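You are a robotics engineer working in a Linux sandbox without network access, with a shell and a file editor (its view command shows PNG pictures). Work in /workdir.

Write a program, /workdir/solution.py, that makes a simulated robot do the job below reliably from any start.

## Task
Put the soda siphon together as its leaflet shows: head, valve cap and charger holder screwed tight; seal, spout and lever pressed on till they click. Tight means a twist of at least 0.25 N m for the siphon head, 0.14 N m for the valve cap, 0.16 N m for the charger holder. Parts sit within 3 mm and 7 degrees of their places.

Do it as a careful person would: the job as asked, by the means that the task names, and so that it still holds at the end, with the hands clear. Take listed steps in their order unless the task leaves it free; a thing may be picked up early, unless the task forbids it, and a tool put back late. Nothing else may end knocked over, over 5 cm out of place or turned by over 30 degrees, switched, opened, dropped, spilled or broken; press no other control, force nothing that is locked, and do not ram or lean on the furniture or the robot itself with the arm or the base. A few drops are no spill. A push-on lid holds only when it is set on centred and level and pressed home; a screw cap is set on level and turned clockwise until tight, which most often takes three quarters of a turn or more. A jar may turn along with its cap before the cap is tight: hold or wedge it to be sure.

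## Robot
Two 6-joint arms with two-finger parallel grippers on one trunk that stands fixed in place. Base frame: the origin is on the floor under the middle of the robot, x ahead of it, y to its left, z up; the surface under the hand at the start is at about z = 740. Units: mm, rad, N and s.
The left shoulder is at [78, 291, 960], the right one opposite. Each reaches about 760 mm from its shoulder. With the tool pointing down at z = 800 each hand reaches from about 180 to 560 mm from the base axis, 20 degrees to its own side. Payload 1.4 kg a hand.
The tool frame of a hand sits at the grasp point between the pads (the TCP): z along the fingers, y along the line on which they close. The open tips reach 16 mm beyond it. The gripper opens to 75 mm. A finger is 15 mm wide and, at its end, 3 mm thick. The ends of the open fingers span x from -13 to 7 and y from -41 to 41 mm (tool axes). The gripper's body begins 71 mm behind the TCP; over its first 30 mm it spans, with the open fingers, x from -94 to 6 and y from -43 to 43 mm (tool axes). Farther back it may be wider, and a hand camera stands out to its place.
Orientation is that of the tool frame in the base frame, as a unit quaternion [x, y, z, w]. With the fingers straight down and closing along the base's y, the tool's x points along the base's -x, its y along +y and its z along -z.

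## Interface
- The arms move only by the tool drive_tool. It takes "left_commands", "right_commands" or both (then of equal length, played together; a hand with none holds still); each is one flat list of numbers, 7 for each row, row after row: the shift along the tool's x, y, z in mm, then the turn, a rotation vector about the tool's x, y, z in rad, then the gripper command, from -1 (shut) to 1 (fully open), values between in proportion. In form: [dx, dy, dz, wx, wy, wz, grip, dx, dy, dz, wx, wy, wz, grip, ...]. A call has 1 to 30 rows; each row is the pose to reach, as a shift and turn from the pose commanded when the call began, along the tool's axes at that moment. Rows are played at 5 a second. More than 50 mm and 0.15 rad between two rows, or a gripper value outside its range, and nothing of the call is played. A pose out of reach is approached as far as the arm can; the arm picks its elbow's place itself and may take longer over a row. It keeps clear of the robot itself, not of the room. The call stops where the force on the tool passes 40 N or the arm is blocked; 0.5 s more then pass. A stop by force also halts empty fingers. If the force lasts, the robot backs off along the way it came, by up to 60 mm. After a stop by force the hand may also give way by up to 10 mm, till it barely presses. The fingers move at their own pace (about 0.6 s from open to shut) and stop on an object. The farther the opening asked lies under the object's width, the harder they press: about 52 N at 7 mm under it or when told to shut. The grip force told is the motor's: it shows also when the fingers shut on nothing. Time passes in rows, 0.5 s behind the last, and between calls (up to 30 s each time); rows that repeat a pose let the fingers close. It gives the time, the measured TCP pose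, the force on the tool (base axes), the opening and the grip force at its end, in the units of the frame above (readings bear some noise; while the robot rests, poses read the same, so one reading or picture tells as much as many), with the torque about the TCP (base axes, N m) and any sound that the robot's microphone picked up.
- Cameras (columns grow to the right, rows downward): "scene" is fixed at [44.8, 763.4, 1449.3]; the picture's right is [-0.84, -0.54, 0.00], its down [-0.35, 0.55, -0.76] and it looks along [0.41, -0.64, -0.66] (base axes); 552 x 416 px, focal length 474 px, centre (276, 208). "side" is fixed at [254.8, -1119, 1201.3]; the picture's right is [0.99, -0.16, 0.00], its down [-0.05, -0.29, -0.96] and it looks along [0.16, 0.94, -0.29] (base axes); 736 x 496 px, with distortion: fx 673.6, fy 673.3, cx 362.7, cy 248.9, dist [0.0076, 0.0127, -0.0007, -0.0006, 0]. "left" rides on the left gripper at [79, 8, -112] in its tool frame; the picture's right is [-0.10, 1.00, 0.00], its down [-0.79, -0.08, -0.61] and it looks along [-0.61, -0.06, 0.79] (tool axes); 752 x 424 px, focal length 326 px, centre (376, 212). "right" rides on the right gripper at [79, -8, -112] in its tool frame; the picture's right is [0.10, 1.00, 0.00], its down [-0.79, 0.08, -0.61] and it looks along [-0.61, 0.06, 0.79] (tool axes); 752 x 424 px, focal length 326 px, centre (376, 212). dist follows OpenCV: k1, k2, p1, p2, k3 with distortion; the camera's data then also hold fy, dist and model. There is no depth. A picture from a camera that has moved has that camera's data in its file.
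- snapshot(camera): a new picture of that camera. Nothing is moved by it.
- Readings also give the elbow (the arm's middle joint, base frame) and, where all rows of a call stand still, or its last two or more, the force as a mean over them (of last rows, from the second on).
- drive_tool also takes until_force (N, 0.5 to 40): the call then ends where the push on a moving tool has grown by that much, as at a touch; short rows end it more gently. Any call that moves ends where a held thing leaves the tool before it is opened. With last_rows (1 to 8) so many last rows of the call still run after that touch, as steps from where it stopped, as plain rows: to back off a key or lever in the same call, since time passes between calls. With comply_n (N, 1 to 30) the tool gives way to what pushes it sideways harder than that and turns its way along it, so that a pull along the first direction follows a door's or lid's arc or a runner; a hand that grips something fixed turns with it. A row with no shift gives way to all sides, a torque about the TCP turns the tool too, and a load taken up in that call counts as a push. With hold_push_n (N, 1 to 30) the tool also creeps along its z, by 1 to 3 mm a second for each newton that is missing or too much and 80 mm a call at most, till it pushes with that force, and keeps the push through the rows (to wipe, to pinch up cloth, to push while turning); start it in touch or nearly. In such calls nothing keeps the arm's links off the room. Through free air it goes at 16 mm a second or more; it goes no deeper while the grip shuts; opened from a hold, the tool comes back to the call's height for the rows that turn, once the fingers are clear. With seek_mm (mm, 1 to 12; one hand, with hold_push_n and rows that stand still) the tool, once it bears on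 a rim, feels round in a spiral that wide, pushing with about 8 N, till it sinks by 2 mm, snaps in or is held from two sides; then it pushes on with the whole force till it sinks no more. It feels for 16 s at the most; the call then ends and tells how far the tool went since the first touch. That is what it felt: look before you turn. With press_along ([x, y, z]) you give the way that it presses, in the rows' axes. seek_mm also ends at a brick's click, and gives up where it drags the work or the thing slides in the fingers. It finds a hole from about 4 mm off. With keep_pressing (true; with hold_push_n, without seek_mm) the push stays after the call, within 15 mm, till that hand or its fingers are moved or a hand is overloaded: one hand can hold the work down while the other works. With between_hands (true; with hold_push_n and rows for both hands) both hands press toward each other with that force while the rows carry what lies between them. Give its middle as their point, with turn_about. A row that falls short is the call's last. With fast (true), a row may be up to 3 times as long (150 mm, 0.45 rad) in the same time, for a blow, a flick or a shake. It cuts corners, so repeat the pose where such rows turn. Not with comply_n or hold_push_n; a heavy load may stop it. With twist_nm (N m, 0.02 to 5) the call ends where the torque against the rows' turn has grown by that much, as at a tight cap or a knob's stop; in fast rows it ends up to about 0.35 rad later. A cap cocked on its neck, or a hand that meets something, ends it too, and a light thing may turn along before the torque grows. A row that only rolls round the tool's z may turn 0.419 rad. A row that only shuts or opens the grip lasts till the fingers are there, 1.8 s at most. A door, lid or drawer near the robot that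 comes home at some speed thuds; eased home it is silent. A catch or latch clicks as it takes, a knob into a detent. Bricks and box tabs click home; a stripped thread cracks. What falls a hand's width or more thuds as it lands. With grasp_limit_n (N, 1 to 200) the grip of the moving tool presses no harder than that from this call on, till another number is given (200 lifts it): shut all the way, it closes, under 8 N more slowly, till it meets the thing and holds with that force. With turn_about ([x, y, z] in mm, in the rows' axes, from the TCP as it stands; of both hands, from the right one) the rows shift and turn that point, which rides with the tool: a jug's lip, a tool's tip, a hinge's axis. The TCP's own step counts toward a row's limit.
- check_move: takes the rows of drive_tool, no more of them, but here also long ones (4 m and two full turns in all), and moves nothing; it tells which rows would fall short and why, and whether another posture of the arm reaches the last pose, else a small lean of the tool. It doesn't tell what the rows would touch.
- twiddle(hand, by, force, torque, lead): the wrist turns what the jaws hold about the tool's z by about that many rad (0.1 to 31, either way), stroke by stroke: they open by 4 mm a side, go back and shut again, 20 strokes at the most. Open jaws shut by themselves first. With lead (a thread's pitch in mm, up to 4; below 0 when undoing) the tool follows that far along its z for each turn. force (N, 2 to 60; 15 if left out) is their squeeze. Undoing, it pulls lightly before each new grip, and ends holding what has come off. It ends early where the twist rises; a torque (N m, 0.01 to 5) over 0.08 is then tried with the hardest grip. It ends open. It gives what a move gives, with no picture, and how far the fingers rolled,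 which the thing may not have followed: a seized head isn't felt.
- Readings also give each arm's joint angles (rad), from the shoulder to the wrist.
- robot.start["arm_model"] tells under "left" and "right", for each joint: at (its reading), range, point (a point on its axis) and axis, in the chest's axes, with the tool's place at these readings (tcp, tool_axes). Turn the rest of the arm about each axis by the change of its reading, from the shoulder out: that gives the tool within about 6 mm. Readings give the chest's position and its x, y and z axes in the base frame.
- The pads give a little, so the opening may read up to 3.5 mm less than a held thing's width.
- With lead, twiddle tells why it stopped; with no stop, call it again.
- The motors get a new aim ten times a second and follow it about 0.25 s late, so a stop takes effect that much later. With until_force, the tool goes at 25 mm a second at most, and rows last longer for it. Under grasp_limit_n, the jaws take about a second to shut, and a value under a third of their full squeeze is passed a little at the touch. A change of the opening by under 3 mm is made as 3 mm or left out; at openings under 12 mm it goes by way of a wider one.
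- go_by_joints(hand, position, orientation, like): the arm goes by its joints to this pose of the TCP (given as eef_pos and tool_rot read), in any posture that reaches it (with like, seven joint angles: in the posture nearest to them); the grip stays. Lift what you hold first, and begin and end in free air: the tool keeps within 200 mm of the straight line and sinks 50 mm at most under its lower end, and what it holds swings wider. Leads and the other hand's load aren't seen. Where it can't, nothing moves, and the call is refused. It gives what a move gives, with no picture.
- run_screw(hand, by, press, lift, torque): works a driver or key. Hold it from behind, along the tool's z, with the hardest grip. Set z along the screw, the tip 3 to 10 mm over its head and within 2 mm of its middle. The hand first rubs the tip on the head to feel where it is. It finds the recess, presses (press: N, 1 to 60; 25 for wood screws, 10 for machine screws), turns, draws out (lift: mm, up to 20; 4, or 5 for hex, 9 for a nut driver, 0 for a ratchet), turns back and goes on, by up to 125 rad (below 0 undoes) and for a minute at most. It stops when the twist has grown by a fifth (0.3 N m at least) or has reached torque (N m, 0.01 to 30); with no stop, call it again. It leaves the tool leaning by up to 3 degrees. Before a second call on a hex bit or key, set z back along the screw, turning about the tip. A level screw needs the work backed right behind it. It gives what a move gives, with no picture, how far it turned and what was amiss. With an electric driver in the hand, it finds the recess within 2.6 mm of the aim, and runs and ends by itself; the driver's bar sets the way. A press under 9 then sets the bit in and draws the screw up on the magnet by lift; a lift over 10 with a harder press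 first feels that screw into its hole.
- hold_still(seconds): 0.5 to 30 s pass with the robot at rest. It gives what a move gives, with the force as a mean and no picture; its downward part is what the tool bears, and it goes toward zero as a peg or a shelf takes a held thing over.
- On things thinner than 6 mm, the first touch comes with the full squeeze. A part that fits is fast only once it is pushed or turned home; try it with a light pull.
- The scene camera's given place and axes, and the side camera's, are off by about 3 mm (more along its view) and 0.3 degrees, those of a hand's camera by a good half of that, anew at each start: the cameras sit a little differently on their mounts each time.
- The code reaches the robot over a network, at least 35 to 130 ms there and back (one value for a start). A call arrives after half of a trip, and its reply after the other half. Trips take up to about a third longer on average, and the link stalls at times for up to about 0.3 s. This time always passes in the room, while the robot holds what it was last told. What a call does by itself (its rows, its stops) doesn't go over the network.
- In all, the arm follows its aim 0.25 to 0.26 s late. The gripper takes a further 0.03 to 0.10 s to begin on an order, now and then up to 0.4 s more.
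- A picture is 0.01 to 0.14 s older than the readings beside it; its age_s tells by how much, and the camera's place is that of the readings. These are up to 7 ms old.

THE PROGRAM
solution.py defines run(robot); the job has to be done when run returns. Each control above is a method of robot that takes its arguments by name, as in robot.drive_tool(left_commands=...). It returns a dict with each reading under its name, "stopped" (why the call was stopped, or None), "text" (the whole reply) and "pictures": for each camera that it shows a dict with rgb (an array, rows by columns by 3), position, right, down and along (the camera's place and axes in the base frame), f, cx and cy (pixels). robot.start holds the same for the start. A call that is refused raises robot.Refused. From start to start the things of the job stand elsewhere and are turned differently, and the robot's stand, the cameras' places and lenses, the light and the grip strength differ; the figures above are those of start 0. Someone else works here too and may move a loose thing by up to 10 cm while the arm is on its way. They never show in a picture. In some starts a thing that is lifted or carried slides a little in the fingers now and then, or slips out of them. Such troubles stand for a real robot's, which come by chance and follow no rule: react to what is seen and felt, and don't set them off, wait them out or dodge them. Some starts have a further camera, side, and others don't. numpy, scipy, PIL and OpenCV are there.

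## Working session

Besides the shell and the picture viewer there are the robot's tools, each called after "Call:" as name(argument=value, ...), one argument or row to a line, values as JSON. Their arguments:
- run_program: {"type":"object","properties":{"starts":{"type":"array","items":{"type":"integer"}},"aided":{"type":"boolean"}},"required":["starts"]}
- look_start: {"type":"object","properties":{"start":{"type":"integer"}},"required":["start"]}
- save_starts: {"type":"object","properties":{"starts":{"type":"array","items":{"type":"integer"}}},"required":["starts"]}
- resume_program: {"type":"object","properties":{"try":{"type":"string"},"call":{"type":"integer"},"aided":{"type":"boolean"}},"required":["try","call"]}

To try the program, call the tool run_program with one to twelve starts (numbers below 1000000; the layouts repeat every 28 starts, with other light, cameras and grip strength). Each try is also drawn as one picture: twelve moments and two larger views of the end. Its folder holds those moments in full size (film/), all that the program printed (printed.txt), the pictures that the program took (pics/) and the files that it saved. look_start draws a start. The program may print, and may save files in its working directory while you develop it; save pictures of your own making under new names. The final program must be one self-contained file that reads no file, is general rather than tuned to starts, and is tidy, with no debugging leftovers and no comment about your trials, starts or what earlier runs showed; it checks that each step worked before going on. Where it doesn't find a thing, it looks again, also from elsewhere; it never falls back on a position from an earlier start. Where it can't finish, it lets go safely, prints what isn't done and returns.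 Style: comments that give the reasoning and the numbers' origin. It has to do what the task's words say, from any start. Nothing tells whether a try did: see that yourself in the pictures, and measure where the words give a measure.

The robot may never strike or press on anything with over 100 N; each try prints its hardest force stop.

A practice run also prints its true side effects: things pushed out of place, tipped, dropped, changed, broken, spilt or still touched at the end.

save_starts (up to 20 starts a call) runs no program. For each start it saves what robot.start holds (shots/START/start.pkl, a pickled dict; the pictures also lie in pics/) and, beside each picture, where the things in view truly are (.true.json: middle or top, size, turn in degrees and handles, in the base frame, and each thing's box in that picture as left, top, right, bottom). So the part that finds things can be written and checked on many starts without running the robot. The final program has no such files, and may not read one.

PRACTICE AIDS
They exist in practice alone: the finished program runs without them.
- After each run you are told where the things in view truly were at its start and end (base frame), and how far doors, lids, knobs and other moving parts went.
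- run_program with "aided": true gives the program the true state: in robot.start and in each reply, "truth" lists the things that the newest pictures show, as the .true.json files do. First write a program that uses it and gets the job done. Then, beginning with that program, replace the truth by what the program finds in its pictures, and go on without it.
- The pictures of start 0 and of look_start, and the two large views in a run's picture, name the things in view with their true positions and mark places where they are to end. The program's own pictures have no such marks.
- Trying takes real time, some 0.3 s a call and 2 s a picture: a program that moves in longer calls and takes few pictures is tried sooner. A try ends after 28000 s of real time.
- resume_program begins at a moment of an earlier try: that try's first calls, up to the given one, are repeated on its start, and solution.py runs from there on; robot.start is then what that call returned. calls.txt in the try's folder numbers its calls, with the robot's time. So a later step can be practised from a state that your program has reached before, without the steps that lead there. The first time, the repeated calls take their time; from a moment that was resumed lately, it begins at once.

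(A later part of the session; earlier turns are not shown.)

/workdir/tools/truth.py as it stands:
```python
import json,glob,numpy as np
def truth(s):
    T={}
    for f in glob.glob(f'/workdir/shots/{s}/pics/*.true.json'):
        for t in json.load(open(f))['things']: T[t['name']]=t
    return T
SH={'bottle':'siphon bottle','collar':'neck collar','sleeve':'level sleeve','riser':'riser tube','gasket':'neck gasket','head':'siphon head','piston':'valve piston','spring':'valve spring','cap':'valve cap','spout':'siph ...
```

```bash
cd /workdir && cat src/g_motion.py src/h_plans.py
```

```text
# ---------------------------------------------------------------------------
# Keeping clear of things, and moving
# ---------------------------------------------------------------------------

class Trouble(Exception):
    """A step didn't go as it should. The caller makes things safe and tries again."""


BALL = unit(Shape(box(ROBOT, (-1, 1), (-1, 1), (-1, 1)), step=0.6).skin)
LEVERS = np.array([750, 700, 500, 300, 230, 150])  # the most that a point of the hand moves per rad of each joint
FAR = 60.0  # clearance beyond this doesn't matter


@functools.cache
def hand_points(hand, opening, coarse):
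    """Points over a hand and the margin that each needs: none at the fingertips, 6 mm from the palm back."""
    points = np.vstack([apply(T, shape.skin) for shape, T in gripper(hand, pose(), opening)])
    tips = points[:, 2] > -25
    points = np.vstack([thinned(points[tips], 6 if coarse else 1), thinned(points[~tips], 14 if coarse else 8)])
    return points, np.interp(points[:, 2], (-70, -15), (6, 0))


class Room:
    """All that one arm and its load have to keep clear of, as a cloud of points."""

    def __init__(self, sight, hand, *but):
        self.sight, self.hand, other = sight, hand, OTHER[hand]
        names = [name for name in sight.things() if name not in but]
        clouds = {name: apply(sight.pose(name), SHAPES[name].skin) for name in names}
        load = [clouds.pop(name) for name in names if sight.root(name) == hand]
        self.load = thinned(apply(inv(sight.pose(hand)), np.vstack(load)), 5) if load else np.zeros((0, 3))
        if other not in but:
            clouds[other] = np.vstack([apply(sight.pose(other), hand_points(other, round(sight.opening[other]), False)[0])]
                                      + [middle + radius * BALL for middle, radius in zip(*limbs(other, sight.q[other]))])
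        self.tree = cKDTree(np.vstack([TRUNK.skin, *clouds.values()]))

    def clearance(self, T, q, opening, travelling=False):
        """The least distance to anything. The table and the load count only for a travelling arm."""
        (points, margins), (middles, radii) = hand_points(self.hand, round(opening), travelling), limbs(self.hand, q)
        if travelling:
            points, margins = np.vstack([points, self.load]), np.r_[margins, np.zeros(len(self.load))]
        points = apply(T, points)
        above = min(points[:, 2].min(), (middles[:, 2] - radii).min()) - self.sight.floor
        return min((self.tree.query(points, distance_upper_bound=FAR)[0] - margins).min(),
                   (self.tree.query(middles)[0] - radii).min(), above / 2 if travelling else FAR * (above > 0.7), FAR)

    def clearance_at(self, q):
        T = self.sight.corrected(self.hand, chain(self.hand, q)[0], error_terms(self.hand, q))
        return self.clearance(T, q, self.sight.opening[self.hand], True)

    def route(self, start, end):
        """Joint angles to pass through on a short way that keeps 20 mm clear, less only near its ends."""
        ends = [(q, self.clearance_at(q) - 1.5) for q in (start, end)]

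        def slack(q):
            return self.clearance_at(q) - min(20, *[spare + 0.05 * np.abs(q - at) @ LEVERS for at, spare in ends])

        def passable(a, b):
            way, length = 0, np.abs(b - a) @ LEVERS + 1e-6
            while way < length:
                spare = slack(a + (b - a) * way / length)
                if spare < 0:
                    return False
                way += spare + 8
            return True

        nodes, known, chance = [start, end], {}, np.random.default_rng(0)
        for q, up, back in itertools.product((start, end), (0, 60, 140), (0, 70)):
            nodes.append(joints(self.hand, shift(z=up) @ chain(self.hand, q)[0] @ shift(z=-back))[0])
        for _ in range(8):
            nodes[2:] = [q for q in np.clip(nodes[2:], JOINT_LOW + 0.06, JOINT_HIGH - 0.06)
                         if q[2] > FOREARM_BEND + 0.15 and chain(self.hand, q)[0][0, 3] > 170 and slack(q) > 0]
            cost = np.linalg.norm((np.array(nodes)[:, None] - nodes) * LEVERS, axis=2) + 80
            while True:
                total, before = dijkstra(cost, indices=1, return_predecessors=True)
                if np.isinf(total[0]):
                    break
                path = [0]
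                while path[-1] != 1:
                    path.append(before[path[-1]])
                for i, j in zip(path, path[1:]):
                    key = frozenset((nodes[i].tobytes(), nodes[j].tobytes()))
                    if key not in known:
                        known[key] = passable(nodes[i], nodes[j])
                    if not known[key]:
                        cost[i, j] = cost[j, i] = np.inf
                        break
                else:
                    return [nodes[i] for i in path]
            nodes += [start + (end - start) * chance.random() + chance.normal(0, 0.4, 6) for _ in range(20)]
        raise Trouble(f"there is no clear way for the {self.hand} arm")


class Arms(Sight):
    """Moves the hands to where they are truly wanted, as far as the arms' errors are known."""

    def __init__(self, robot):
        super().__init__()
        self.robot, self.grip = robot, dict.fromkeys(SIDE, OPEN)
        self.floor = TABLE + 185  # till the table has been seen, the bottle may stand anywhere
        self.take(robot.start)

    def take(self, reply):
        self.last = reply
        for hand in SIDE:
            T = pose(reply[hand + "_eef_pos"], Rotation.from_quat(reply[hand + "_tool_rot"]).as_matrix())
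            self.note(hand, T, np.delete(reply[hand + "_joint angles"], 2))
            self.opening[hand] = reply[hand + "_gripper_width"]
        return reply

    def snap(self, hand):
        return self.develop(hand, self.robot.snapshot(camera=hand)["pictures"][hand])

    def posture(self, hand, T):
        """The joint angles that truly put the tool at T, and their distance from a limit."""
        return joints(hand, self.reading_for(hand, T))

    def play(self, hand, readings, **options):
        """Sends the tool through poses as it reads them. They count from its reading, so a sag or a push stays."""
        steps, grip = [inv(self.read[hand]) @ T for T in readings], 2 * self.grip[hand] / OPEN - 1
        rows = [float(value) for T in steps for value in (*T[:3, 3], *rotvec(T), grip)]
        return self.take(self.robot.drive_tool(**{hand + "_commands": rows}, **options))

    def follow(self, hand, way, pace):
        """Follows a way (from 0..1 to a reading) at so many mm a row, easing in and out; nothing may stop it."""
        marks = [way(share) for share in np.linspace(0, 1, 9)]
        steps = np.array([gap(a, b) for a, b in zip(marks, marks[1:])]).reshape(-1, 2, 3)
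        count = int(8 * (np.linalg.norm(steps, axis=2) / (pace, 0.0028 * pace)).max() * np.pi / 2) + 1
        shares = np.r_[(1 - np.cos(np.linspace(0, np.pi, count + 1)[1:])) / 2, 1]
        for part in np.array_split(shares, len(shares) // 24 + 1):
            stopped = self.play(hand, [way(share) for share in part])["stopped"]
            if stopped:
                raise Trouble(f"the {hand} arm was stopped: {stopped}")

    def slide(self, hand, goal, pace=20.0):
        """Moves the tool along a straight line."""
        start = self.pose(hand)
        if min(self.posture(hand, blend(start, goal, share))[1] for share in (0.5, 1)) < 0:
            raise Trouble(f"the {hand} arm can't reach where it should")
        self.follow(hand, lambda share: self.reading_for(hand, blend(start, goal, share)), pace)

    def step(self, hand, way, pace=3.0, **options):
        """Shifts the tool from where it was last sent, without turning it."""
        count = min(int(np.linalg.norm(way) / pace) + 1, 28)
        shares = [*np.arange(1, count + 1) / count, 1]
        return self.play(hand, [pose(share * np.array(way)) @ self.read[hand] for share in shares], **options)

    def settle(self, hand, goal, point=(0, 0, 12), within=0.5):
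        """Brings a point of the tool near its goal.

        Friction lets each move land some 0.4 mm off by chance, so only a share of each miss is made up for.
        """
        for _ in range(6):
            miss = apply(goal, point) - apply(self.pose(hand), point)
            if np.linalg.norm(miss * (1, 1, 0.6)) < within:
                break
            self.step(hand, miss * np.interp(np.linalg.norm(miss), (1, 3), (0.5, 0.9)))

    def travel(self, hand, goal):
        """Takes the tool to a goal by a way that is clear."""
        end, margin = self.posture(hand, goal)
        if margin < 0:
            raise Trouble(f"the {hand} arm can't reach where it should")
        path = Room(self, hand).route(joints(hand, self.read[hand])[0], end)
        for b in path[1:]:
            a = joints(hand, self.read[hand])[0]
            self.follow(hand, lambda share: chain(hand, a + (b - a) * share)[0], 40.0)
        miss = np.linalg.norm(gap(self.pose(hand), goal)[:3])
        if miss > 25:
            raise Trouble(f"the {hand} arm fell short by {miss:.0f} mm")

    def fingers(self, hand, opening, **options):
        self.grip[hand] = min(opening, OPEN)
        self.play(hand, [self.read[hand]] * 3, **options)


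# ---------------------------------------------------------------------------
# Where each part goes, and how to hold it on the way
# ---------------------------------------------------------------------------

@dataclass
class Seat:
    parent: str
    T: np.ndarray  # the fitted part's pose on its parent
    entry: float  # how far above that it first meets anything
    rim: float = -99.0  # the height on the fitted part that fingers have to stay above


SEATS = {
    "collar": Seat("bottle", shift(z=157.3), 27.7),
    "sleeve": Seat("bottle", shift(z=129.1), 55.9, 55.9),
    "riser": Seat("bottle", shift(z=18.4), 169.7, 169.7),
    "gasket": Seat("bottle", shift(z=191.3), 7.1, -2),
    "head": Seat("bottle", shift(z=171.3), 26),
    "piston": Seat("head", shift(z=38), 24, 24),
    "spring": Seat("head", shift(z=44.7), 29.3, 17.3),
    "cap": Seat("head", shift(z=51), 11),
    "spout": Seat("head", pose(SPOUT_PIN) @ shift(z=38) @ turn("z", 180), 12, 0),
    "seal": Seat("head", pose(INLET) @ shift(z=38), 9.2, 9.2),
    "charger": Seat("head", pose(INLET) @ shift(z=38), 9.7),
    "holder": Seat("head", pose(INLET) @ shift(z=38), 64),
    "lever": Seat("head", pose(LEVER_PIN) @ shift(z=38) @ turn("z", -90), 12, 0),
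}


@dataclass
class Hold:
    """A place where a part can be gripped."""
    frame: np.ndarray  # on the part, midway between the pads; they close along its y
    width: float
    round: bool = True  # whether they may as well close along any other line square to its z
    cost: float = 0.0


HOLDS = {
    "bottle": [Hold(shift(z=175), 33.8)],
    "collar": [Hold(shift(z=6), 56)],
    "sleeve": [Hold(shift(z=57.4), 34.8), Hold(shift(z=46), 24.6, cost=1)],
    "riser": [Hold(shift(z=171.3), 31.6), Hold(shift(z=148), 7.8, cost=1)],
    "gasket": [Hold(shift(z=4.8), 34)],
    "head": [Hold(shift(z=52), 22.4)],
    "piston": [Hold(shift(z=31), 4.8)],
    "spring": [Hold(shift(z=9.5), 11.6)],
    "cap": [Hold(shift(z=9), 32)],
    "spout": [Hold(shift(z=10), 15.4)],
    "seal": [Hold(shift(z=8.5), 19)],
    "charger": [Hold(shift(z=46), 17.6)],
    "holder": [Hold(shift(z=48), 29.6)],
    "lever": [Hold(shift(z=38), 15.8), Hold(shift(z=20), 15.8), Hold(shift(62, 0, 42) @ turn("x", 90), 6.2, False, 1)],
}

PLAY = 7.0  # between each open finger and the part
BACK = 45.0  # the straight approach to a grasp
HOVER = 14.0  # above a part's entry, where the way through free air ends


@dataclass
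class Grasp:
    hand: str
    T: np.ndarray  # the tool's pose on the part
    width: float
    cost: float

    @property
    def opening(self):
        return min(self.width + 2 * PLAY, OPEN)


@functools.cache
def grasps(name):
    """The tool's poses on a part, in groups that differ only by a turn about the hold's axis, with width and cost."""
    found, (heights, backs, _) = [], np.array(FINGER_SECTIONS[::-1]).T
    for hold, lean, depth in itertools.product(HOLDS[name], range(-170, 181, 10), (9, 6, 3.5)):
        group = []
        for around in range(0, 360, 10 if hold.round else 180):
            T = hold.frame @ turn("z", around) @ turn("y", -lean) @ DOWN @ shift(-1, 0, depth - 16)
            x, y, z = apply(inv(T), SHAPES[name].skin).T
            between = (x < 7) & (z < 17) & (x > np.interp(z, heights, backs) - 1)
            if np.abs(y[between]).max(initial=0) < hold.width / 2 + 0.5 and not ((z < -60) & (x < 15) & (x > -105)).any():
                group.append(T)
        if group:
            found.append((group, hold.width, hold.cost + (9 - depth) / 5))
    return found


def strain(margin):
    """The cost of a posture so near a limit of the arm."""
    return np.inf if margin < 0.03 else 25 * max(0.35 - margin, 0) ** 2


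def crowding(clearance):
    return np.inf if clearance < 2.5 else max(14 - clearance, 0) ** 2 / 60


def cheapest(options, rest, tries=150):
    """The best of some (cost, option), with a further cost that is slow to reckon; None if all are impossible."""
    best, chosen = np.inf, None
    for cost, option in sorted(options, key=lambda entry: entry[0]):
        tries -= 1
        if cost >= best or (tries < 0 and chosen is not None):
            break
        cost += rest(option)
        if cost < best:
            best, chosen = cost, option
    return best, chosen


class Planner(Arms):
    def seat(self, name):
        return self.pose(SEATS[name].parent) @ SEATS[name].T

    def rough_cost(self, hand, poses):
        """The strain of some poses, the arm's errors left aside."""
        return strain(min(joints(hand, T)[1] for T in poses) + 0.05)

    def full_cost(self, room, poses, opening):
        """What the arm's errors and the things around add to the rough cost."""
        margin = clearance = np.inf
        for T in poses:
            q, spare = self.posture(room.hand, T)
            margin = min(margin, spare)
            clearance = min(clearance, room.clearance(T, q, opening)) if spare > 0 else 0
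            if clearance < 2.5:
                return np.inf
        return strain(margin) - self.rough_cost(room.hand, poses) + crowding(clearance)

    def release_height(self, name, grasp):
        """How far above its seat a part has to be let go."""
        points = apply(grasp.T, hand_points(grasp.hand, round(grasp.width), False)[0])
        return max(SEATS[name].rim + 1.5 - points[np.linalg.norm(points[:, :2], axis=1) < 22, 2].min(initial=999), 0)

    def placing(self, name, grasp, room):
        """The cost of taking a part to its seat in this grasp, and the seated part's best pose."""
        seat, low = self.seat(name), self.release_height(name, grasp)
        if low > max(SEATS[name].entry - 4, 0):
            return np.inf, None

        def way(T):
            return ([T @ shift(z=low + 3) @ grasp.T @ shift(z=-back) for back in (0, 15, 35)]
                    + [T @ shift(z=share * SEATS[name].entry + HOVER) @ grasp.T for share in (0.5, 1)])

        turns = [seat @ turn("z", a) for a in (range(0, 360, 10) if name in ROUND or name == "head" else [0])]
        cost, T = cheapest([(self.rough_cost(grasp.hand, way(T)[::2]), T) for T in turns],
                           lambda T: self.full_cost(room, way(T), grasp.width + 6), 12)
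        return cost + low / 15, T

    def picks(self, name):
        """The ways to lift a thing off the table that are in reach, as (rough cost, (group, grasp))."""
        where, options = self.pose(name), []
        for group, (poses, width, cost) in enumerate(grasps(name)):
            for T, hand in itertools.product(poses, SIDE):
                tool = where @ T
                if tool[2, 2] < -0.3 and abs(tool[2, 1]) < 0.6 and apply(tool, (6, 0, 16))[2] > TABLE + 0.7:
                    rough = self.rough_cost(hand, [tool]) + cost + 3 * abs(tool[2, 1]) + 2 * (1 + tool[2, 2])
                    if rough < np.inf:
                        options.append((rough, (group, Grasp(hand, T, width, cost))))
        return options

    def pick_cost(self, name, grasp, room):
        tool = self.pose(name) @ grasp.T
        return self.full_cost(room, [tool, tool @ shift(z=-BACK / 2), tool @ shift(z=-BACK), shift(z=25) @ tool],
                              grasp.opening)

    def direct_grasp(self, name):
        """The best grasp that both lifts a part and fits it, with its cost."""
        rooms, known = {hand: Room(self, hand, OTHER[hand]) for hand in SIDE}, {}

        def rest(option):
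            group, grasp = option
            key = (grasp.hand, group if name in ROUND or name == "head" else id(grasp))
            if key not in known:
                known[key] = self.placing(name, grasp, rooms[grasp.hand])[0]
            return known[key] + (self.pick_cost(name, grasp, rooms[grasp.hand]) if known[key] < np.inf else 0)

        cost, option = cheapest(self.picks(name), rest, 600)
        return cost, option and option[1]

    def viewpoint(self, hand, spot, radius, across=None):
        """A pose from which a hand's camera sees a spot well, at a wide angle to another line of sight if given."""
        room, mount, options = Room(self, hand), inv(camera_mount(hand)), []
        others = [body for body in self.bodies() if body[0] is not PALMS[hand]
                  and np.linalg.norm(body[1][:3, 3] - self.pose(hand)[:3, 3]) > OPEN / 2 + 1]
        targets = spot + np.mgrid[-1:2, -1:2, -1:2].reshape(3, -1).T * (radius / 2, radius / 2, 5)
        for around, down in itertools.product(range(0, 360, 15), (20, 35, 50, 65)):
            sight = turn("z", around) @ turn("y", 90 + down)
            rays = targets - (spot - 200 * sight[:3, 2])
            depth, _ = cast(others, spot - 200 * sight[:3, 2], unit(rays))
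            cost = 5 * np.mean(depth < np.linalg.norm(rays, axis=1) - 2 * radius) + abs(down - 35) / 60
            if across is not None:
                cost += 3 * abs(unit(across[:2]) @ unit(sight[:2, 2])) ** 2
            # The spot is put in the upper half of the picture, which the fingers leave free.
            for far, roll, (aside, up) in itertools.product((150, 190, 240, 310), (0, 45, 90, 135, 180),
                                                            ((0, 18), (-28, 14), (28, 14))):
                T = pose(spot) @ sight @ shift(z=-far) @ turn("z", roll) @ turn("x", -up) @ turn("y", aside) @ mount
                rough = self.rough_cost(hand, [T]) + cost + far / 80
                if rough < np.inf:
                    options.append((rough, T))

        def rest(T):
            q, margin = self.posture(hand, T)
            clearance = room.clearance(T, q, OPEN, True)
            return np.inf if margin < 0.05 or clearance < 18 else max(35 - clearance, 0) / 20

        return cheapest(options, rest)[1]
```

```bash
cd /workdir && cat src/i_skills.py tools/ov.py tools/lib.py
```

```text
# ---------------------------------------------------------------------------
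# Looking, picking and setting down
# ---------------------------------------------------------------------------

def aimed(hand, x, y, z, yaw, lean):
    """A tool pose of the left hand, or its mirror image for the right one."""
    return shift(x, SIDE[hand] * y, z) @ turn("z", SIDE[hand] * yaw) @ turn("y", -lean) @ DOWN


# These five views of each hand cover the table in reach, and their turns show the wrist's errors.
SURVEY = [(290, 190, 1010, 0, -2), (380, 220, 1030, 0, 14), (470, 220, 1050, 0, 30), (400, 90, 1000, 80, 0),
          (430, 330, 1000, -80, 0)]
PARKED = (300, 430, 1030, 30, 14)
SQUEEZE = {"bottle": 200, "gasket": 10, "seal": 10, "spring": 10}  # N; rubber and the spring would give


class Hands(Planner):
    def __init__(self, robot):
        super().__init__(robot)
        self.album = []  # pictures of the whole table
        self.held = dict.fromkeys(SIDE)  # the Grasp of each hand

    def look(self, *hands):
        """Takes pictures and learns from all in them. Tells which things were seen in place and which missed."""
        seen = {}
        for hand in hands:
            self.latest = self.snap(hand)
            for name, there in self.see(self.latest, self.things()).items():
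                seen[name] = there or seen.get(name, False)
        return seen

    def park(self, hand):
        goal = aimed(hand, *PARKED)
        if np.linalg.norm(gap(self.pose(hand), goal)[:3]) > 30:
            self.travel(hand, goal)

    def survey(self, names):
        self.album = []
        for hand in SIDE:
            self.park(hand)
        for hand in SIDE:
            for view in SURVEY:
                self.travel(hand, aimed(hand, *view))
                self.album.append(self.snap(hand))
                self.see_fingers(self.album[-1])
            self.park(hand)
        self.find(names, self.album)

    def begin(self):
        for hand in SIDE:
            x, y, z = self.read[hand][:3, 3]
            if z < 985:
                self.slide(hand, pose((min(x, 400), y, 990), self.read[hand]))
        self.survey(CUES)
        self.find_leaflet(self.album)
        self.floor = TABLE

    def pick(self, name, grasp):
        hand = grasp.hand
        self.park(OTHER[hand])
        self.grip[hand] = OPEN
        self.travel(hand, self.pose(name) @ grasp.T @ shift(z=-BACK))
        for back, doubt in ((BACK, 5), (18, 2)):
            self.slide(hand, self.pose(name) @ grasp.T @ shift(z=-back))
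            self.loosen(name, sigmas((doubt, doubt, 0), (0, 0, doubt)), level_frame(name, self.pose(name)))
            if not self.look(hand).get(name):
                raise Trouble(f"the {name} isn't where it was")
            self.grip[hand] = grasp.opening
        goal = self.pose(name) @ grasp.T
        self.slide(hand, goal, 8)
        self.settle(hand, goal, within=0.7)
        self.close(name, grasp)

    def close(self, name, grasp):
        hand = grasp.hand
        self.fingers(hand, 0, grasp_limit_n=SQUEEZE.get(name, 30))
        if not -5 < self.opening[hand] - grasp.width < 3:
            raise Trouble(f"the fingers shut to {self.opening[hand]:.1f} mm on the {name}")
        # The pads centre the part between them and set its sides along them.
        hold = min(HOLDS[name], key=lambda hold: np.linalg.norm(apply(grasp.T, (0, 0, 10)) - hold.frame[:3, 3]))
        pads = pose(apply(self.pose(name), hold.frame[:3, 3]), self.pose(hand))
        off = apply(inv(self.pose(hand)), pads[:3, 3])[1]
        self.hang(name, hand, pose(-off * pads[:3, 1]) @ self.pose(name), pads, (1, 0, 1, 1, 1, 1),
                  sigmas((0.5, 0.2, 0.5), (0.5, 1.5, 0.5)))
        self.held[hand] = grasp

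    def let_go(self, name, hand, parent, T, spread, play=3.0):
        self.fingers(hand, self.held[hand].width + 2 * play)
        self.hang(name, parent, T, T, np.zeros(6), spread)
        self.held[hand] = None

    def bottle_spot(self):
        """Where both arms can work on the bottle, and it is in the way of as little as may be."""
        things = cKDTree(np.vstack([apply(self.pose(name), SHAPES[name].skin)[:, :2]
                                    for name in self.things() if self.root(name) != "bottle"]))
        here = self.pose("bottle")[:2, 3]
        spots = np.vstack([here, np.mgrid[270:460:10, -250:251:10].reshape(2, -1).T])
        free = things.query(spots)[0]
        cost = np.linalg.norm((spots - (320, 0)) * (1, 0.8), axis=1) / 40 + np.maximum(110 - free, 0) ** 2 / 900
        cost[0] -= 0.5
        for spot in spots[np.argsort(cost)]:
            if (spot == here).all() or (things.query(spot)[0] > 60 and self.is_table(spot, 58)):
                return spot

    def is_table(self, spot, radius):
        """Whether the survey showed bare table all round a spot."""
        a = np.radians(np.arange(0, 360, 20))
        points = np.c_[spot + radius * np.c_[np.cos(a), np.sin(a)], np.full(len(a), TABLE)]
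        votes, now = np.zeros(len(a)), self.state()
        for picture in self.album:
            self.recall(picture)
            uv = picture.project(points)
            shown = picture.inside(uv) & np.isinf(cast(self.bodies(), picture.eye, picture.rays(uv))[0])
            votes += shown * (sample(picture.pale.astype(np.float32), uv[None])[0] - 0.5)
        self.restore(now)
        return (votes >= 0).all()

    def move_bottle(self):
        spot = self.bottle_spot()
        way = pose((*(spot - self.pose("bottle")[:2, 3]), 0))
        if not way[:3, 3].any():
            return
        rooms = {hand: Room(self, hand, OTHER[hand]) for hand in SIDE}

        def ends(grasp):
            tool = self.pose("bottle") @ grasp.T
            bearing = [heading(T[:3, 3] - shoulder(grasp.hand)) for T in (tool, way @ tool)]
            there = way @ self.pose("bottle") @ turn("z", bearing[1] - bearing[0])
            return there, [there @ grasp.T @ shift(z=-back) for back in (0, BACK)] + [shift(z=80) @ there @ grasp.T]

        _, option = cheapest([(cost + self.rough_cost(option[1].hand, ends(option[1])[1]), option)
                              for cost, option in self.picks("bottle")],
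                             lambda option: self.pick_cost("bottle", option[1], rooms[option[1].hand])
                             + self.full_cost(rooms[option[1].hand], ends(option[1])[1], option[1].opening))
        grasp = option[1]
        hand, there = grasp.hand, ends(grasp)[0]
        self.pick("bottle", grasp)
        self.slide(hand, shift(z=20) @ self.pose(hand), 8)
        self.travel(hand, shift(z=20) @ there @ inv(self.local["bottle"]))
        self.slide(hand, shift(z=-1) @ there @ inv(self.local["bottle"]), 4)
        self.let_go("bottle", hand, None, there, sigmas((4, 4, 0.05), (0.05, 0.05, 1)), PLAY)
        self.slide(hand, self.pose(hand) @ shift(z=-BACK))
        self.look(hand)

    def tool_for(self, name, hand, height):
        """The tool's pose that has the held part straight above its seat, a round one turned as it is."""
        seat = self.seat(name)
        if name in ROUND or name == "head":
            seat = seat @ turn("z", heading((inv(seat) @ self.pose(name))[:3, 0]))
        return seat @ shift(z=height) @ inv(self.local[name])

    def height(self, name):
        """How far a part is above its seat."""
        return (inv(self.seat(name)) @ self.pose(name))[2, 3]

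    def line_up(self, name, hand, height, aside=(0, 0), within=0.5):
        self.settle(hand, shift(*aside) @ self.tool_for(name, hand, height), self.local[name][:3, 3], within)

    def carry(self, name, hand):
        """Takes a held part to just above its entry, and lines it up there with both cameras."""
        seat, other = SEATS[name], OTHER[hand]
        self.slide(hand, shift(z=25) @ self.pose(hand), 10)
        self.look(hand)
        grasp = Grasp(hand, inv(self.local[name]), self.held[hand].width, 0)
        _, T = self.placing(name, grasp, Room(self, hand, other))
        if T is None:
            raise Trouble(f"the {name} can't be fitted as it is held")
        self.travel(hand, T @ shift(z=seat.entry + HOVER) @ grasp.T)
        spot = apply(T, (0, 0, seat.entry + 3))
        view = self.viewpoint(other, spot, 12, spot - self.pose(hand + " eye")[:3, 3])
        self.grip[other] = OPEN
        self.travel(other, view)
        self.loosen(name, sigmas((1, 0.1, 1), (0.3, 2, 0.3)), self.pose(hand) @ shift(z=10))
        self.loosen("bottle", sigmas((1, 1, 0), (0, 0, 1)))
        self.look(hand, other)
        self.slide(hand, self.tool_for(name, hand, seat.entry + 4), 5)
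        self.line_up(name, hand, seat.entry + 3, within=1)
        self.look(hand, other)

    def enter(self, name, hand):
        """Pecks the held part into its seat, a little farther aside each time that it stays on the rim."""
        entry = SEATS[name].entry
        for peck in range(12):
            aside = 0.4 * math.sqrt(max(peck - 1, 0)) * np.array([math.cos(2.4 * peck), math.sin(2.4 * peck)])
            self.line_up(name, hand, entry + 1.8, aside)
            self.step(hand, (0, 0, -6), 1.5)
            log('peck', name, peck, offs(self, name), entry)
            if self.height(name) < entry - 2.3:
                return
            self.step(hand, (0, 0, 6))
        raise Trouble(f"the {name} doesn't go in")
# ov.py RUN n1 n2 ... [-c part[:size]] [-r]  tiles overlay pictures (cropped round a part); -r raw pictures
exec(open('/workdir/tools/lib.py').read())
import os,glob
a=sys.argv[1:]; run=glob.glob(f'/workdir/runs/{a[0]}*')[0]; part=None; raw='-r' in a; a=[x for x in a if x!='-r']
if '-c' in a: i=a.index('-c'); part=a[i+1]; del a[i:i+2]
ims=[]
if os.path.exists('/workdir/view/a.png'): os.remove('/workdir/view/a.png')
ALL=sorted(int(f[-8:-4]) for f in glob.glob(run+'/o*.pkl'))
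for n in map(int,a[1:]):
    n=ALL[n] if n<0 else min(ALL,key=lambda k:abs(k-n))
    hand,T,P,G,seen=pickle.load(open(f'{run}/o{n:04d}.pkl','rb'))
    im=np.array(Image.open(f'{run}/o{n:04d}.jpg'))
    if raw: im=cv2.resize(np.array(Image.open(f'{run}/r{n:04d}.png').convert('RGB')),None,fx=2,fy=2,interpolation=cv2.INTER_CUBIC)[::-1,::-1]
    if part:
        nm,sz=(part+':100').split(':')[:2]; p=apply(inv(T),apply(P[nm],SHAPES[nm].middle if nm not in('bottle','riser') else (0,0,175))); u=np.array([1504,848])-2*(np.array([376,212])+326.2*p[:2]/p[2]); s=float(sz)/p[2]*652/500
        im=cv2.warpAffine(np.ascontiguousarray(im),np.array([[s,0,u[0]-250*s],[0,s,u[1]-250*s]]),(500,500),flags=cv2.INTER_CUBIC|cv2.WARP_INVERSE_MAP)
    else: im=cv2.resize(im,(752,424),interpolation=cv2.INTER_AREA)
    im=np.ascontiguousarray(im); cv2.putText(im,f'{n}{hand[0]}',(5,20),0,.6,(255,255,0),2); ims.append(im)
tile(ims,cols=min(len(ims),3 if part else 2))
# loads the program's modules (src/a_*.py ...) into the caller's globals
import glob as _g, sys, pickle, time
sys.path.insert(0,'/workdir/tools')
for _f in sorted(_g.glob('/workdir/src/[a-y]_*.py')): exec(compile(open(_f).read(),_f,'exec'))
from PIL import Image
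from truth import SH
np.set_printoptions(precision=2,suppress=True,linewidth=200)
def tile(ims,out='/workdir/view/a.png',cols=6):
    ims=list(ims)
    while len(ims)%cols: ims.append(ims[0]*0)
    Image.fromarray(np.vstack([np.hstack(ims[i:i+cols]) for i in range(0,len(ims),cols)])).save(out)
```

Call:
resume_program(
  try="015_start2813",
  call=150,
  aided=true,
)

```text
start 2813: the program ran to its end; ended at 417 s after 38 calls; force stops 0; side effects: sf filler is still touched; picture: runs/016_start2813/film.png
truly, at the start (base frame, mm): siphon bottle middle [512.0, -115.0, 832.0], turned -107.0 degrees; neck collar middle [464.0, 234.0, 744.0], turned 60.0 degrees; level sleeve middle [307.0, 373.0, 769.0], turned -75.0 degrees; riser tube middle [581.0, 161.0, 750.0], turned 3.0 degrees; neck gasket middle [382.0, 479.0, 743.0], turned -8.0 degrees; valve piston middle [363.0, -3.0, 758.0], turned 90.0 degrees; valve spring middle [386.0, -136.0, 746.0], turned -150.0 degrees; gas charger middle [380.0, 350.0, 772.0], turned -60.0 degrees; siphon head middle [265.0, 173.0, 771.0], turned -176.0 degrees; valve cap middle [355.0, -59.0, 747.0], turned 54.0 degrees; inlet seal middle [372.0, -220.0, 745.0], turned -72.0 degrees; charger holder middle [469.0, 143.0, 756.0], turned 107.0 degrees; siphon spout middle [226.0, 62.0, 747.0], turned -106.0 degrees; siphon lever middle [246.0, -66.0, 749.0], turned 100.0 degrees; draining block middle [476.0, 390.0, 759.0], turned -90.0 degrees
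truly, at the end (base frame, mm): siphon bottle middle [338.0, 81.0, 832.0], turned -77.0 degrees; neck collar middle [339.0, 81.0, 902.0], turned 7.0 degrees; level sleeve middle [333.0, 81.0, 955.0], turned -39.0 degrees; riser tube middle [581.0, 161.0, 750.0], turned 3.0 degrees; neck gasket middle [382.0, 479.0, 743.0], turned -8.0 degrees; valve piston middle [363.0, -3.0, 758.0], turned 90.0 degrees; valve spring middle [386.0, -136.0, 746.0], turned -150.0 degrees; gas charger middle [380.0, 350.0, 772.0], turned -60.0 degrees; siphon head middle [265.0, 173.0, 771.0], turned -176.0 degrees; valve cap middle [355.0, -59.0, 747.0], turned 54.0 degrees; inlet seal middle [372.0, -220.0, 745.0], turned -72.0 degrees; charger holder middle [469.0, 143.0, 756.0], turned 107.0 degrees; siphon spout middle [226.0, 62.0, 747.0], turned -106.0 degrees; siphon lever middle [246.0, -66.0, 749.0], turned 100.0 degrees; draining block middle [476.0, 390.0, 759.0], turned -90.0 degrees; leaflet middle [743.0, 145.0, 873.0], turned -95.0 degrees
(0, 0) [ 3.09 -1.75 53.81 -2.69  1.27] 17.2 None ['the left tool went since the first touch: [0.9, -0.2, -0.5]'] [0.8, -1.1, 13.3]
    [ 4.95 -1.01 55.04 -2.86  1.35] {'sleeve': ([340.0, 82.0, 955.0], [925.0, 984.0], 1, -39.0), 'bottle': ([338.0, 82.0, 832.0], [740.0, 925.0], 0, -76.0)}
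   up [ 2.47 -0.08 55.19 -0.44 -0.46]
(1.5, 0) [ 3.7  -1.77 52.93 -1.43 -0.11] 17.2 None ['the left tool went since the first touch: [0.8, 0.2, -1.0]'] [-0.8, 1.2, 8.8]
    [ 5.29 -1.65 53.71 -1.56 -0.07] {'sleeve': ([338.0, 81.0, 954.0], [922.0, 986.0], 8, -39.0), 'bottle': ([338.0, 81.0, 832.0], [740.0, 925.0], 0, -77.0)}
   up [-2.15  0.89 55.29  0.52 -0.32]
(0, 1.5) [-0.66  0.15 54.03  2.59 -0.8 ] 17.6 None ['the left tool went since the first touch: [0.8, -0.3, -0.3]'] [-2.3, 2.9, 3.0]
    [-1.75 -0.16 53.87  2.75 -0.72] {'sleeve': ([334.0, 82.0, 955.0], [921.0, 988.0], 12, -38.0), 'bottle': ([338.0, 81.0, 832.0], [740.0, 925.0], 0, -77.0)}
   up [-4.1   1.16 55.79  1.04 -0.34]
(-1.5, 0) [-2.27 -0.76 54.35 -0.79 -0.13] 17.4 None ['the left tool went since the first touch: [-0.5, -0.4, -0.1]'] [3.3, -2.8, 9.0]
    [-1.8  -0.31 54.5  -0.69 -0.23] {'sleeve': ([332.0, 83.0, 955.0], [922.0, 988.0], 10, -38.0), 'bottle': ([338.0, 81.0, 832.0], [740.0, 925.0], 0, -77.0)}
   up [-7.39  1.82 56.    1.22 -0.45]
(0, -2) [-0.43 -3.21 53.27 -0.3  -0.42] 17.4 None ['the left tool went since the first touch: [0.7, -0.3, -0.4]'] [-0.3, 3.3, 10.0]
    [ 0.72 -2.78 54.06 -0.48 -0.39] {'sleeve': ([333.0, 80.0, 955.0], [921.0, 989.0], 12, -39.0), 'bottle': ([338.0, 81.0, 832.0], [740.0, 925.0], 0, -77.0)}
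   up [ 1.2  -2.25 55.19 -0.15  0.19]
```

```bash
cd /workdir && ls runs/016_start2813 | head -50; cat runs/016_start2813/log.txt | cut -c1-260 | head -60; ls runs/
```

```text
calls.txt
film
film.png
log.txt
o0152.jpg
o0152.pkl
o0153.jpg
o0153.pkl
o0160.jpg
o0160.pkl
o0161.jpg
o0161.pkl
o0169.jpg
o0169.pkl
o0170.jpg
o0170.pkl
o0179.jpg
o0179.pkl
o0180.jpg
o0180.pkl
o0186.jpg
o0186.pkl
o0187.jpg
o0187.pkl
pics
printed.txt
r0152.png
r0153.png
r0160.png
r0161.png
r0169.png
r0170.png
r0179.png
r0180.png
r0186.png
r0187.png
solution.py
  #151 314.1 drive l n2 [ 0.  0.  0.  0.  0.  0. -1.] {'hold_push_n': 8, 'seek_mm': 3, 'press_along': [0.33310068265435494, -0.016589108412177898, 0.9427453191065397]} -> [337.8, 84.3, 985.7] F [0.8, -1.1, 13.3] M [0.02, -0.1, -0.01] w 31.7 26.1 ['the left too
  #152 look l seen collar block riser holder bottle cap piston sleeve  | sleeve rel [ 5.13 -1.06 54.85 -2.95  1.34] sd [0.14 0.16 0.18 0.08 0.1  3.54]
  #153 look r seen head collar gasket block holder cap lever piston charger spout spring | MISSED bottle | sleeve rel [ 4.95 -1.01 55.04 -2.86  1.35] sd [0.13 0.15 0.17 0.08 0.09 3.51]
  #154 317.5 drive l n8 [-0.47 -1.06 -5.82 -0.01  0.05  0.   -1.  ]  -> [338.2, 83.2, 986.6] F [-0.9, 2.9, -0.4] M [0.01, -0.15, 0.03] w 31.7 26.0 
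  #155 318.4 drive l n2 [ 0.18 -0.16 -1.89  0.    0.    0.   -1.  ]  -> [334.1, 85.1, 987.3] F [-1.0, 2.6, -0.5] M [-0.01, -0.12, -0.02] w 31.7 26.4 
  #156 319.6 drive l n3 [-4.73 -0.93 -0.2   0.    0.    0.   -1.  ]  -> [334.5, 85.1, 987.5] F [-3.8, 2.5, -2.0] M [-0.01, -0.08, -0.02] w 31.7 26.5 
  #157 320.8 drive l n3 [-5.45 -1.15 -0.09  0.    0.    0.   -1.  ]  -> [337.8, 82.7, 989.2] F [-2.6, 2.1, -2.0] M [0.02, -0.04, 0.0] w 31.7 26.5 
  #158 321.7 drive l n2 [-1.58  0.05  0.36  0.    0.    0.   -1.  ]  -> [339.7, 82.2, 989.2] F [-3.7, 2.4, -2.9] M [0.01, -0.03, 0.01] w 31.7 26.3 
  #159 338.9 drive l n2 [ 0.  0.  0.  0.  0.  0. -1.] {'hold_push_n': 8, 'seek_mm': 3, 'press_along': [0.2998482089942065, -0.03270074751661553, 0.9534263016483343]} -> [338.8, 81.8, 984.3] F [-0.8, 1.2, 8.8] M [-0.05, -0.04, 0.08] w 31.7 26.2 ['the left tool 
  #160 look l seen collar block riser holder bottle cap piston | MISSED sleeve | sleeve rel [ 5.26 -1.64 53.77 -1.55 -0.06] sd [0.15 0.15 0.2  0.08 0.07 3.51]
  #161 look r seen head collar gasket block holder cap lever piston spout spring | MISSED bottle | sleeve rel [ 5.29 -1.65 53.71 -1.56 -0.07] sd [0.14 0.15 0.17 0.07 0.07 3.51]
  #162 341.6 drive l n5 [ 1.59  0.55 -7.49  0.01  0.03 -0.   -1.  ]  -> [333.7, 84.0, 986.4] F [-1.9, 0.9, 1.0] M [0.0, -0.17, -0.02] w 31.7 26.5 
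  #163 342.5 drive l n2 [-2.16  1.08 -1.31  0.    0.    0.   -1.  ]  -> [330.6, 86.1, 987.0] F [-3.1, 1.8, -1.6] M [-0.04, -0.1, -0.01] w 31.7 26.5 
  #164 344.0 drive l n4 [-6.47  0.14  0.2   0.    0.    0.   -1.  ]  -> [331.7, 86.2, 987.7] F [-3.6, 2.0, -1.9] M [-0.01, -0.06, 0.03] w 31.7 26.0 
  #165 345.3 drive l n4 [-6.86 -0.41  0.55  0.    0.    0.   -1.  ]  -> [337.9, 83.8, 988.4] F [-3.4, 2.3, -2.1] M [-0.01, -0.06, 0.04] w 31.7 26.2 
  #166 346.3 drive l n2 [-0.82  0.06 -0.24  0.    0.    0.   -1.  ]  -> [338.7, 83.5, 988.6] F [-3.3, 1.7, -3.1] M [0.03, -0.04, 0.03] w 31.7 26.1 
  #167 347.3 drive l n2 [-0.27  0.08 -0.21  0.    0.    0.   -1.  ]  -> [339.3, 83.4, 988.9] F [-4.4, 0.9, -2.1] M [0.03, -0.04, 0.05] w 31.7 26.1 
  #168 364.9 drive l n2 [ 0.  0.  0.  0.  0.  0. -1.] {'hold_push_n': 4, 'seek_mm': 3, 'press_along': [0.278099813996944, -0.02224778157708692, 0.960294501530527]} -> [337.9, 82.6, 985.7] F [-2.3, 2.9, 3.0] M [0.06, -0.05, -0.06] w 31.7 26.0 ['the left tool we
  #169 look l seen collar block riser holder cap piston | MISSED sleeve | sleeve rel [-1.75 -0.16 53.9   2.76 -0.72] sd [0.13 0.16 0.21 0.09 0.09 3.51]
  #170 look r seen head collar gasket block holder cap lever piston spout spring | MISSED bottle | sleeve rel [-1.75 -0.16 53.87  2.75 -0.72] sd [0.11 0.14 0.18 0.08 0.08 3.51]
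  #171 368.0 drive l n7 [-0.05  0.61 -5.78 -0.   -0.05 -0.   -1.  ]  -> [333.8, 84.4, 987.4] F [2.7, -2.3, 1.1] M [-0.04, 0.01, -0.03] w 31.7 26.3 
  #172 368.9 drive l n2 [-2.84 -0.33 -0.66  0.    0.    0.   -1.  ]  -> [336.0, 83.9, 989.5] F [-3.1, 2.5, -1.8] M [-0.04, -0.03, 0.02] w 31.7 26.0 
  #173 369.9 drive l n2 [-0.11 -0.23  0.3   0.    0.    0.   -1.  ]  -> [335.5, 83.3, 988.8] F [-1.9, 1.4, -0.6] M [0.01, -0.04, 0.0] w 31.7 26.7 
  #174 370.9 drive l n2 [-0.4   0.14  0.02  0.    0.    0.   -1.  ]  -> [335.6, 83.2, 989.0] F [-3.1, 2.9, -2.0] M [-0.02, -0.03, 0.01] w 31.7 26.4 
  #175 371.9 drive l n2 [-0.33  0.18  0.09  0.    0.    0.   -1.  ]  -> [335.6, 83.1, 989.0] F [-3.4, 2.7, -1.3] M [-0.02, -0.01, 0.01] w 31.7 26.1 
  #176 372.8 drive l n2 [-0.31  0.23  0.08  0.    0.    0.   -1.  ]  -> [336.0, 83.7, 988.3] F [-1.8, 3.1, -1.2] M [-0.04, 0.04, 0.0] w 31.7 26.5 
  #177 373.8 drive l n2 [-0.32 -0.12 -0.28  0.    0.    0.   -1.  ]  -> [336.3, 83.5, 989.2] F [-0.8, 1.4, -2.0] M [-0.02, -0.04, -0.01] w 31.7 26.3 
  #178 391.2 drive l n2 [ 0.  0.  0.  0.  0.  0. -1.] {'hold_push_n': 4, 'seek_mm': 3, 'press_along': [0.32092978413082485, -0.01660233932650521, 0.9469574626067583]} -> [333.8, 82.7, 985.7] F [3.3, -2.8, 9.0] M [-0.01, 0.04, 0.0] w 31.7 26.1 ['the left tool w
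  #179 look l seen collar block riser holder cap piston | MISSED sleeve | sleeve rel [-1.73 -0.36 54.43 -0.74 -0.19] sd [0.12 0.15 0.2  0.08 0.07 3.51]
  #180 look r seen head collar gasket block holder cap lever piston spout spring | MISSED bottle | sleeve rel [-1.8  -0.31 54.5  -0.69 -0.23] sd [0.11 0.14 0.18 0.07 0.06 3.51]
  #181 393.5 drive l n3 [-3.97  1.25 -4.5   0.01  0.01 -0.   -1.  ]  -> [330.4, 84.6, 987.6] F [-1.0, -0.1, -1.3] M [-0.01, -0.08, 0.05] w 31.7 26.3 
  #182 394.9 drive l n4 [-7.4  -1.36  0.91  0.    0.    0.   -1.  ]  -> [336.8, 80.7, 989.1] F [-3.5, 2.5, -1.9] M [0.04, -0.02, 0.04] w 31.7 25.9 
  #183 395.8 drive l n2 [-0.55  0.17  0.18  0.    0.    0.   -1.  ]  -> [337.7, 80.3, 989.7] F [-3.9, 2.9, -1.8] M [0.02, -0.03, -0.02] w 31.7 26.5 
  #184 396.8 drive l n2 [ 0.02  0.23  0.31  0.    0.    0.   -1.  ]  -> [337.9, 80.6, 989.5] F [-3.0, 2.5, -1.0] M [-0.03, 0.0, 0.04] w 31.7 27.1 
  #185 414.2 drive l n2 [ 0.  0.  0.  0.  0.  0. -1.] {'hold_push_n': 8, 'seek_mm': 3, 'press_along': [0.3153750548070754, -0.01968677071225336, 0.9487628817909973]} -> [336.0, 79.6, 984.7] F [-0.3, 3.3, 10.0] M [-0.01, -0.02, 0.0] w 31.7 26.1 ['the left tool 
  #186 look l seen collar block riser holder bottle cap piston | MISSED sleeve | sleeve rel [ 0.7  -2.77 54.09 -0.46 -0.4 ] sd [0.13 0.13 0.2  0.07 0.07 3.51]
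  #187 look r seen head collar gasket block holder cap lever piston spout spring | MISSED bottle | sleeve rel [ 0.72 -2.78 54.06 -0.48 -0.39] sd [0.12 0.12 0.18 0.07 0.06 3.51]
  #188 416.6 drive l n4 [-0.77  3.   -5.94  0.01  0.01 -0.   -1.  ]  -> [336.9, 80.7, 985.9] F [-1.4, 1.1, 1.7] M [0.03, -0.12, 0.04] w 31.7 26.7 
003_start0
004_start0
005_start0
007_start13
008_start13
008_start19
009_start13
010_start2800
010_start2801
010_start2803
010_start2804
010_start2808
010_start2809
010_start2811
010_start2814
010_start2823
010_start2824
011_start2801
012_start2800
013_start2801
014_start2800
014_start2801
015_start2800
015_start2805
015_start2806
015_start2813
016_start2813
```

```bash
cd /workdir && export OPENBLAS_NUM_THREADS=1 && python tools/ov.py 016 -10 -9 -8 -7 -2 -1 -c sleeve:110 -r
```

```text
(no output)
```

View /workdir/view/a.png

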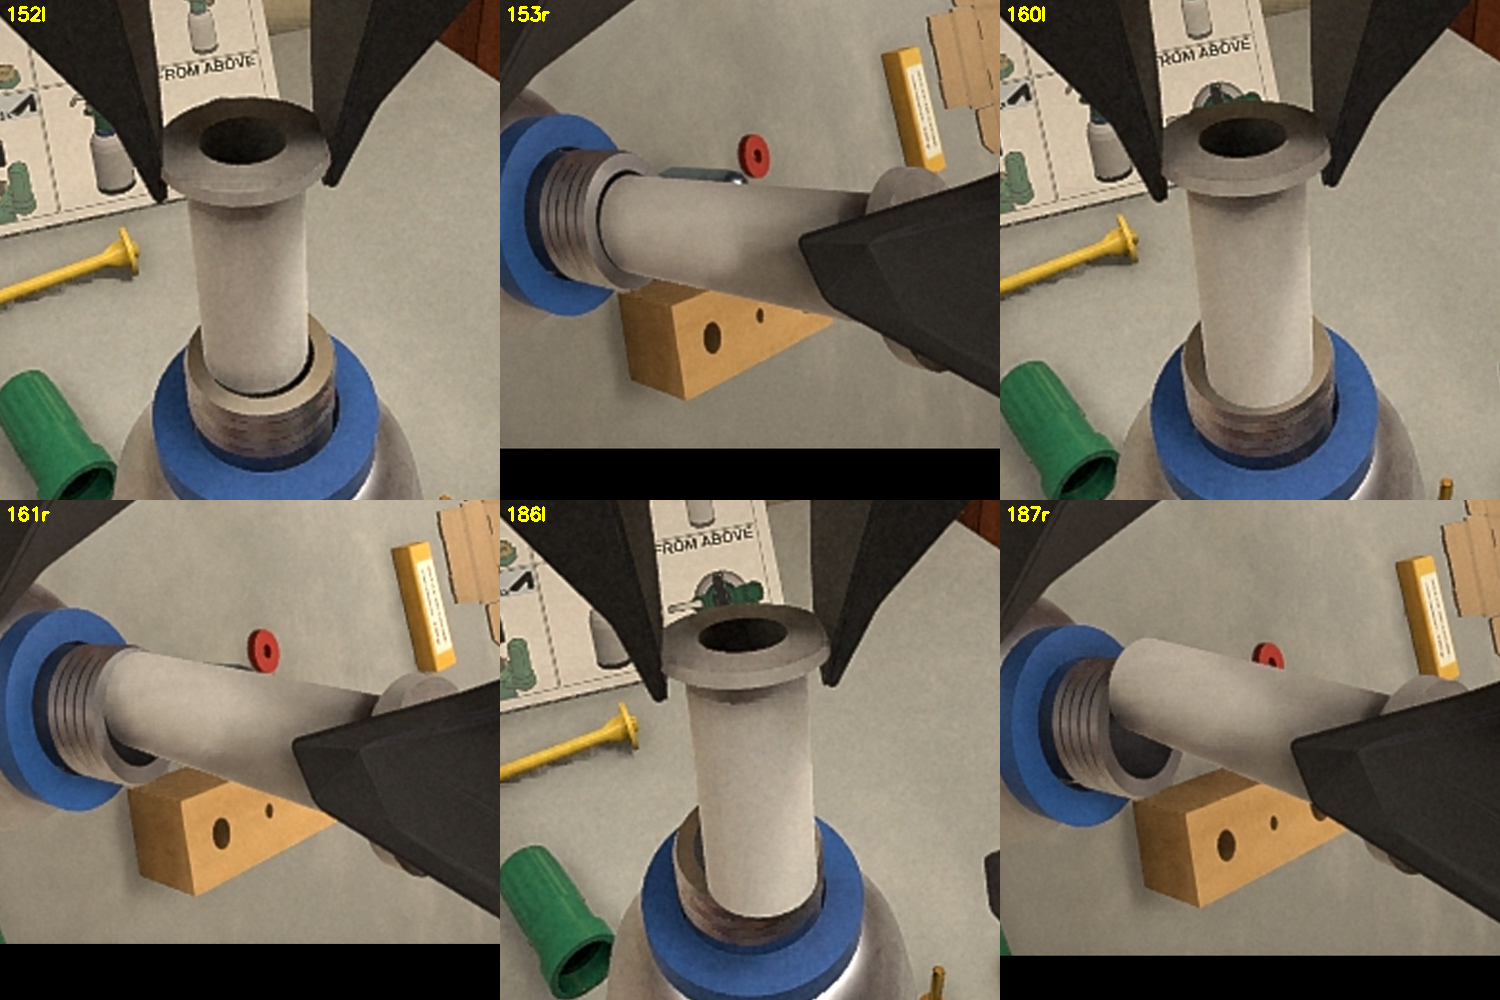

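```bash
cd /workdir && export OPENBLAS_NUM_THREADS=1 && python tools/ov.py 016 -10 -9 -c bottle:130
```

```text
(no output)
```

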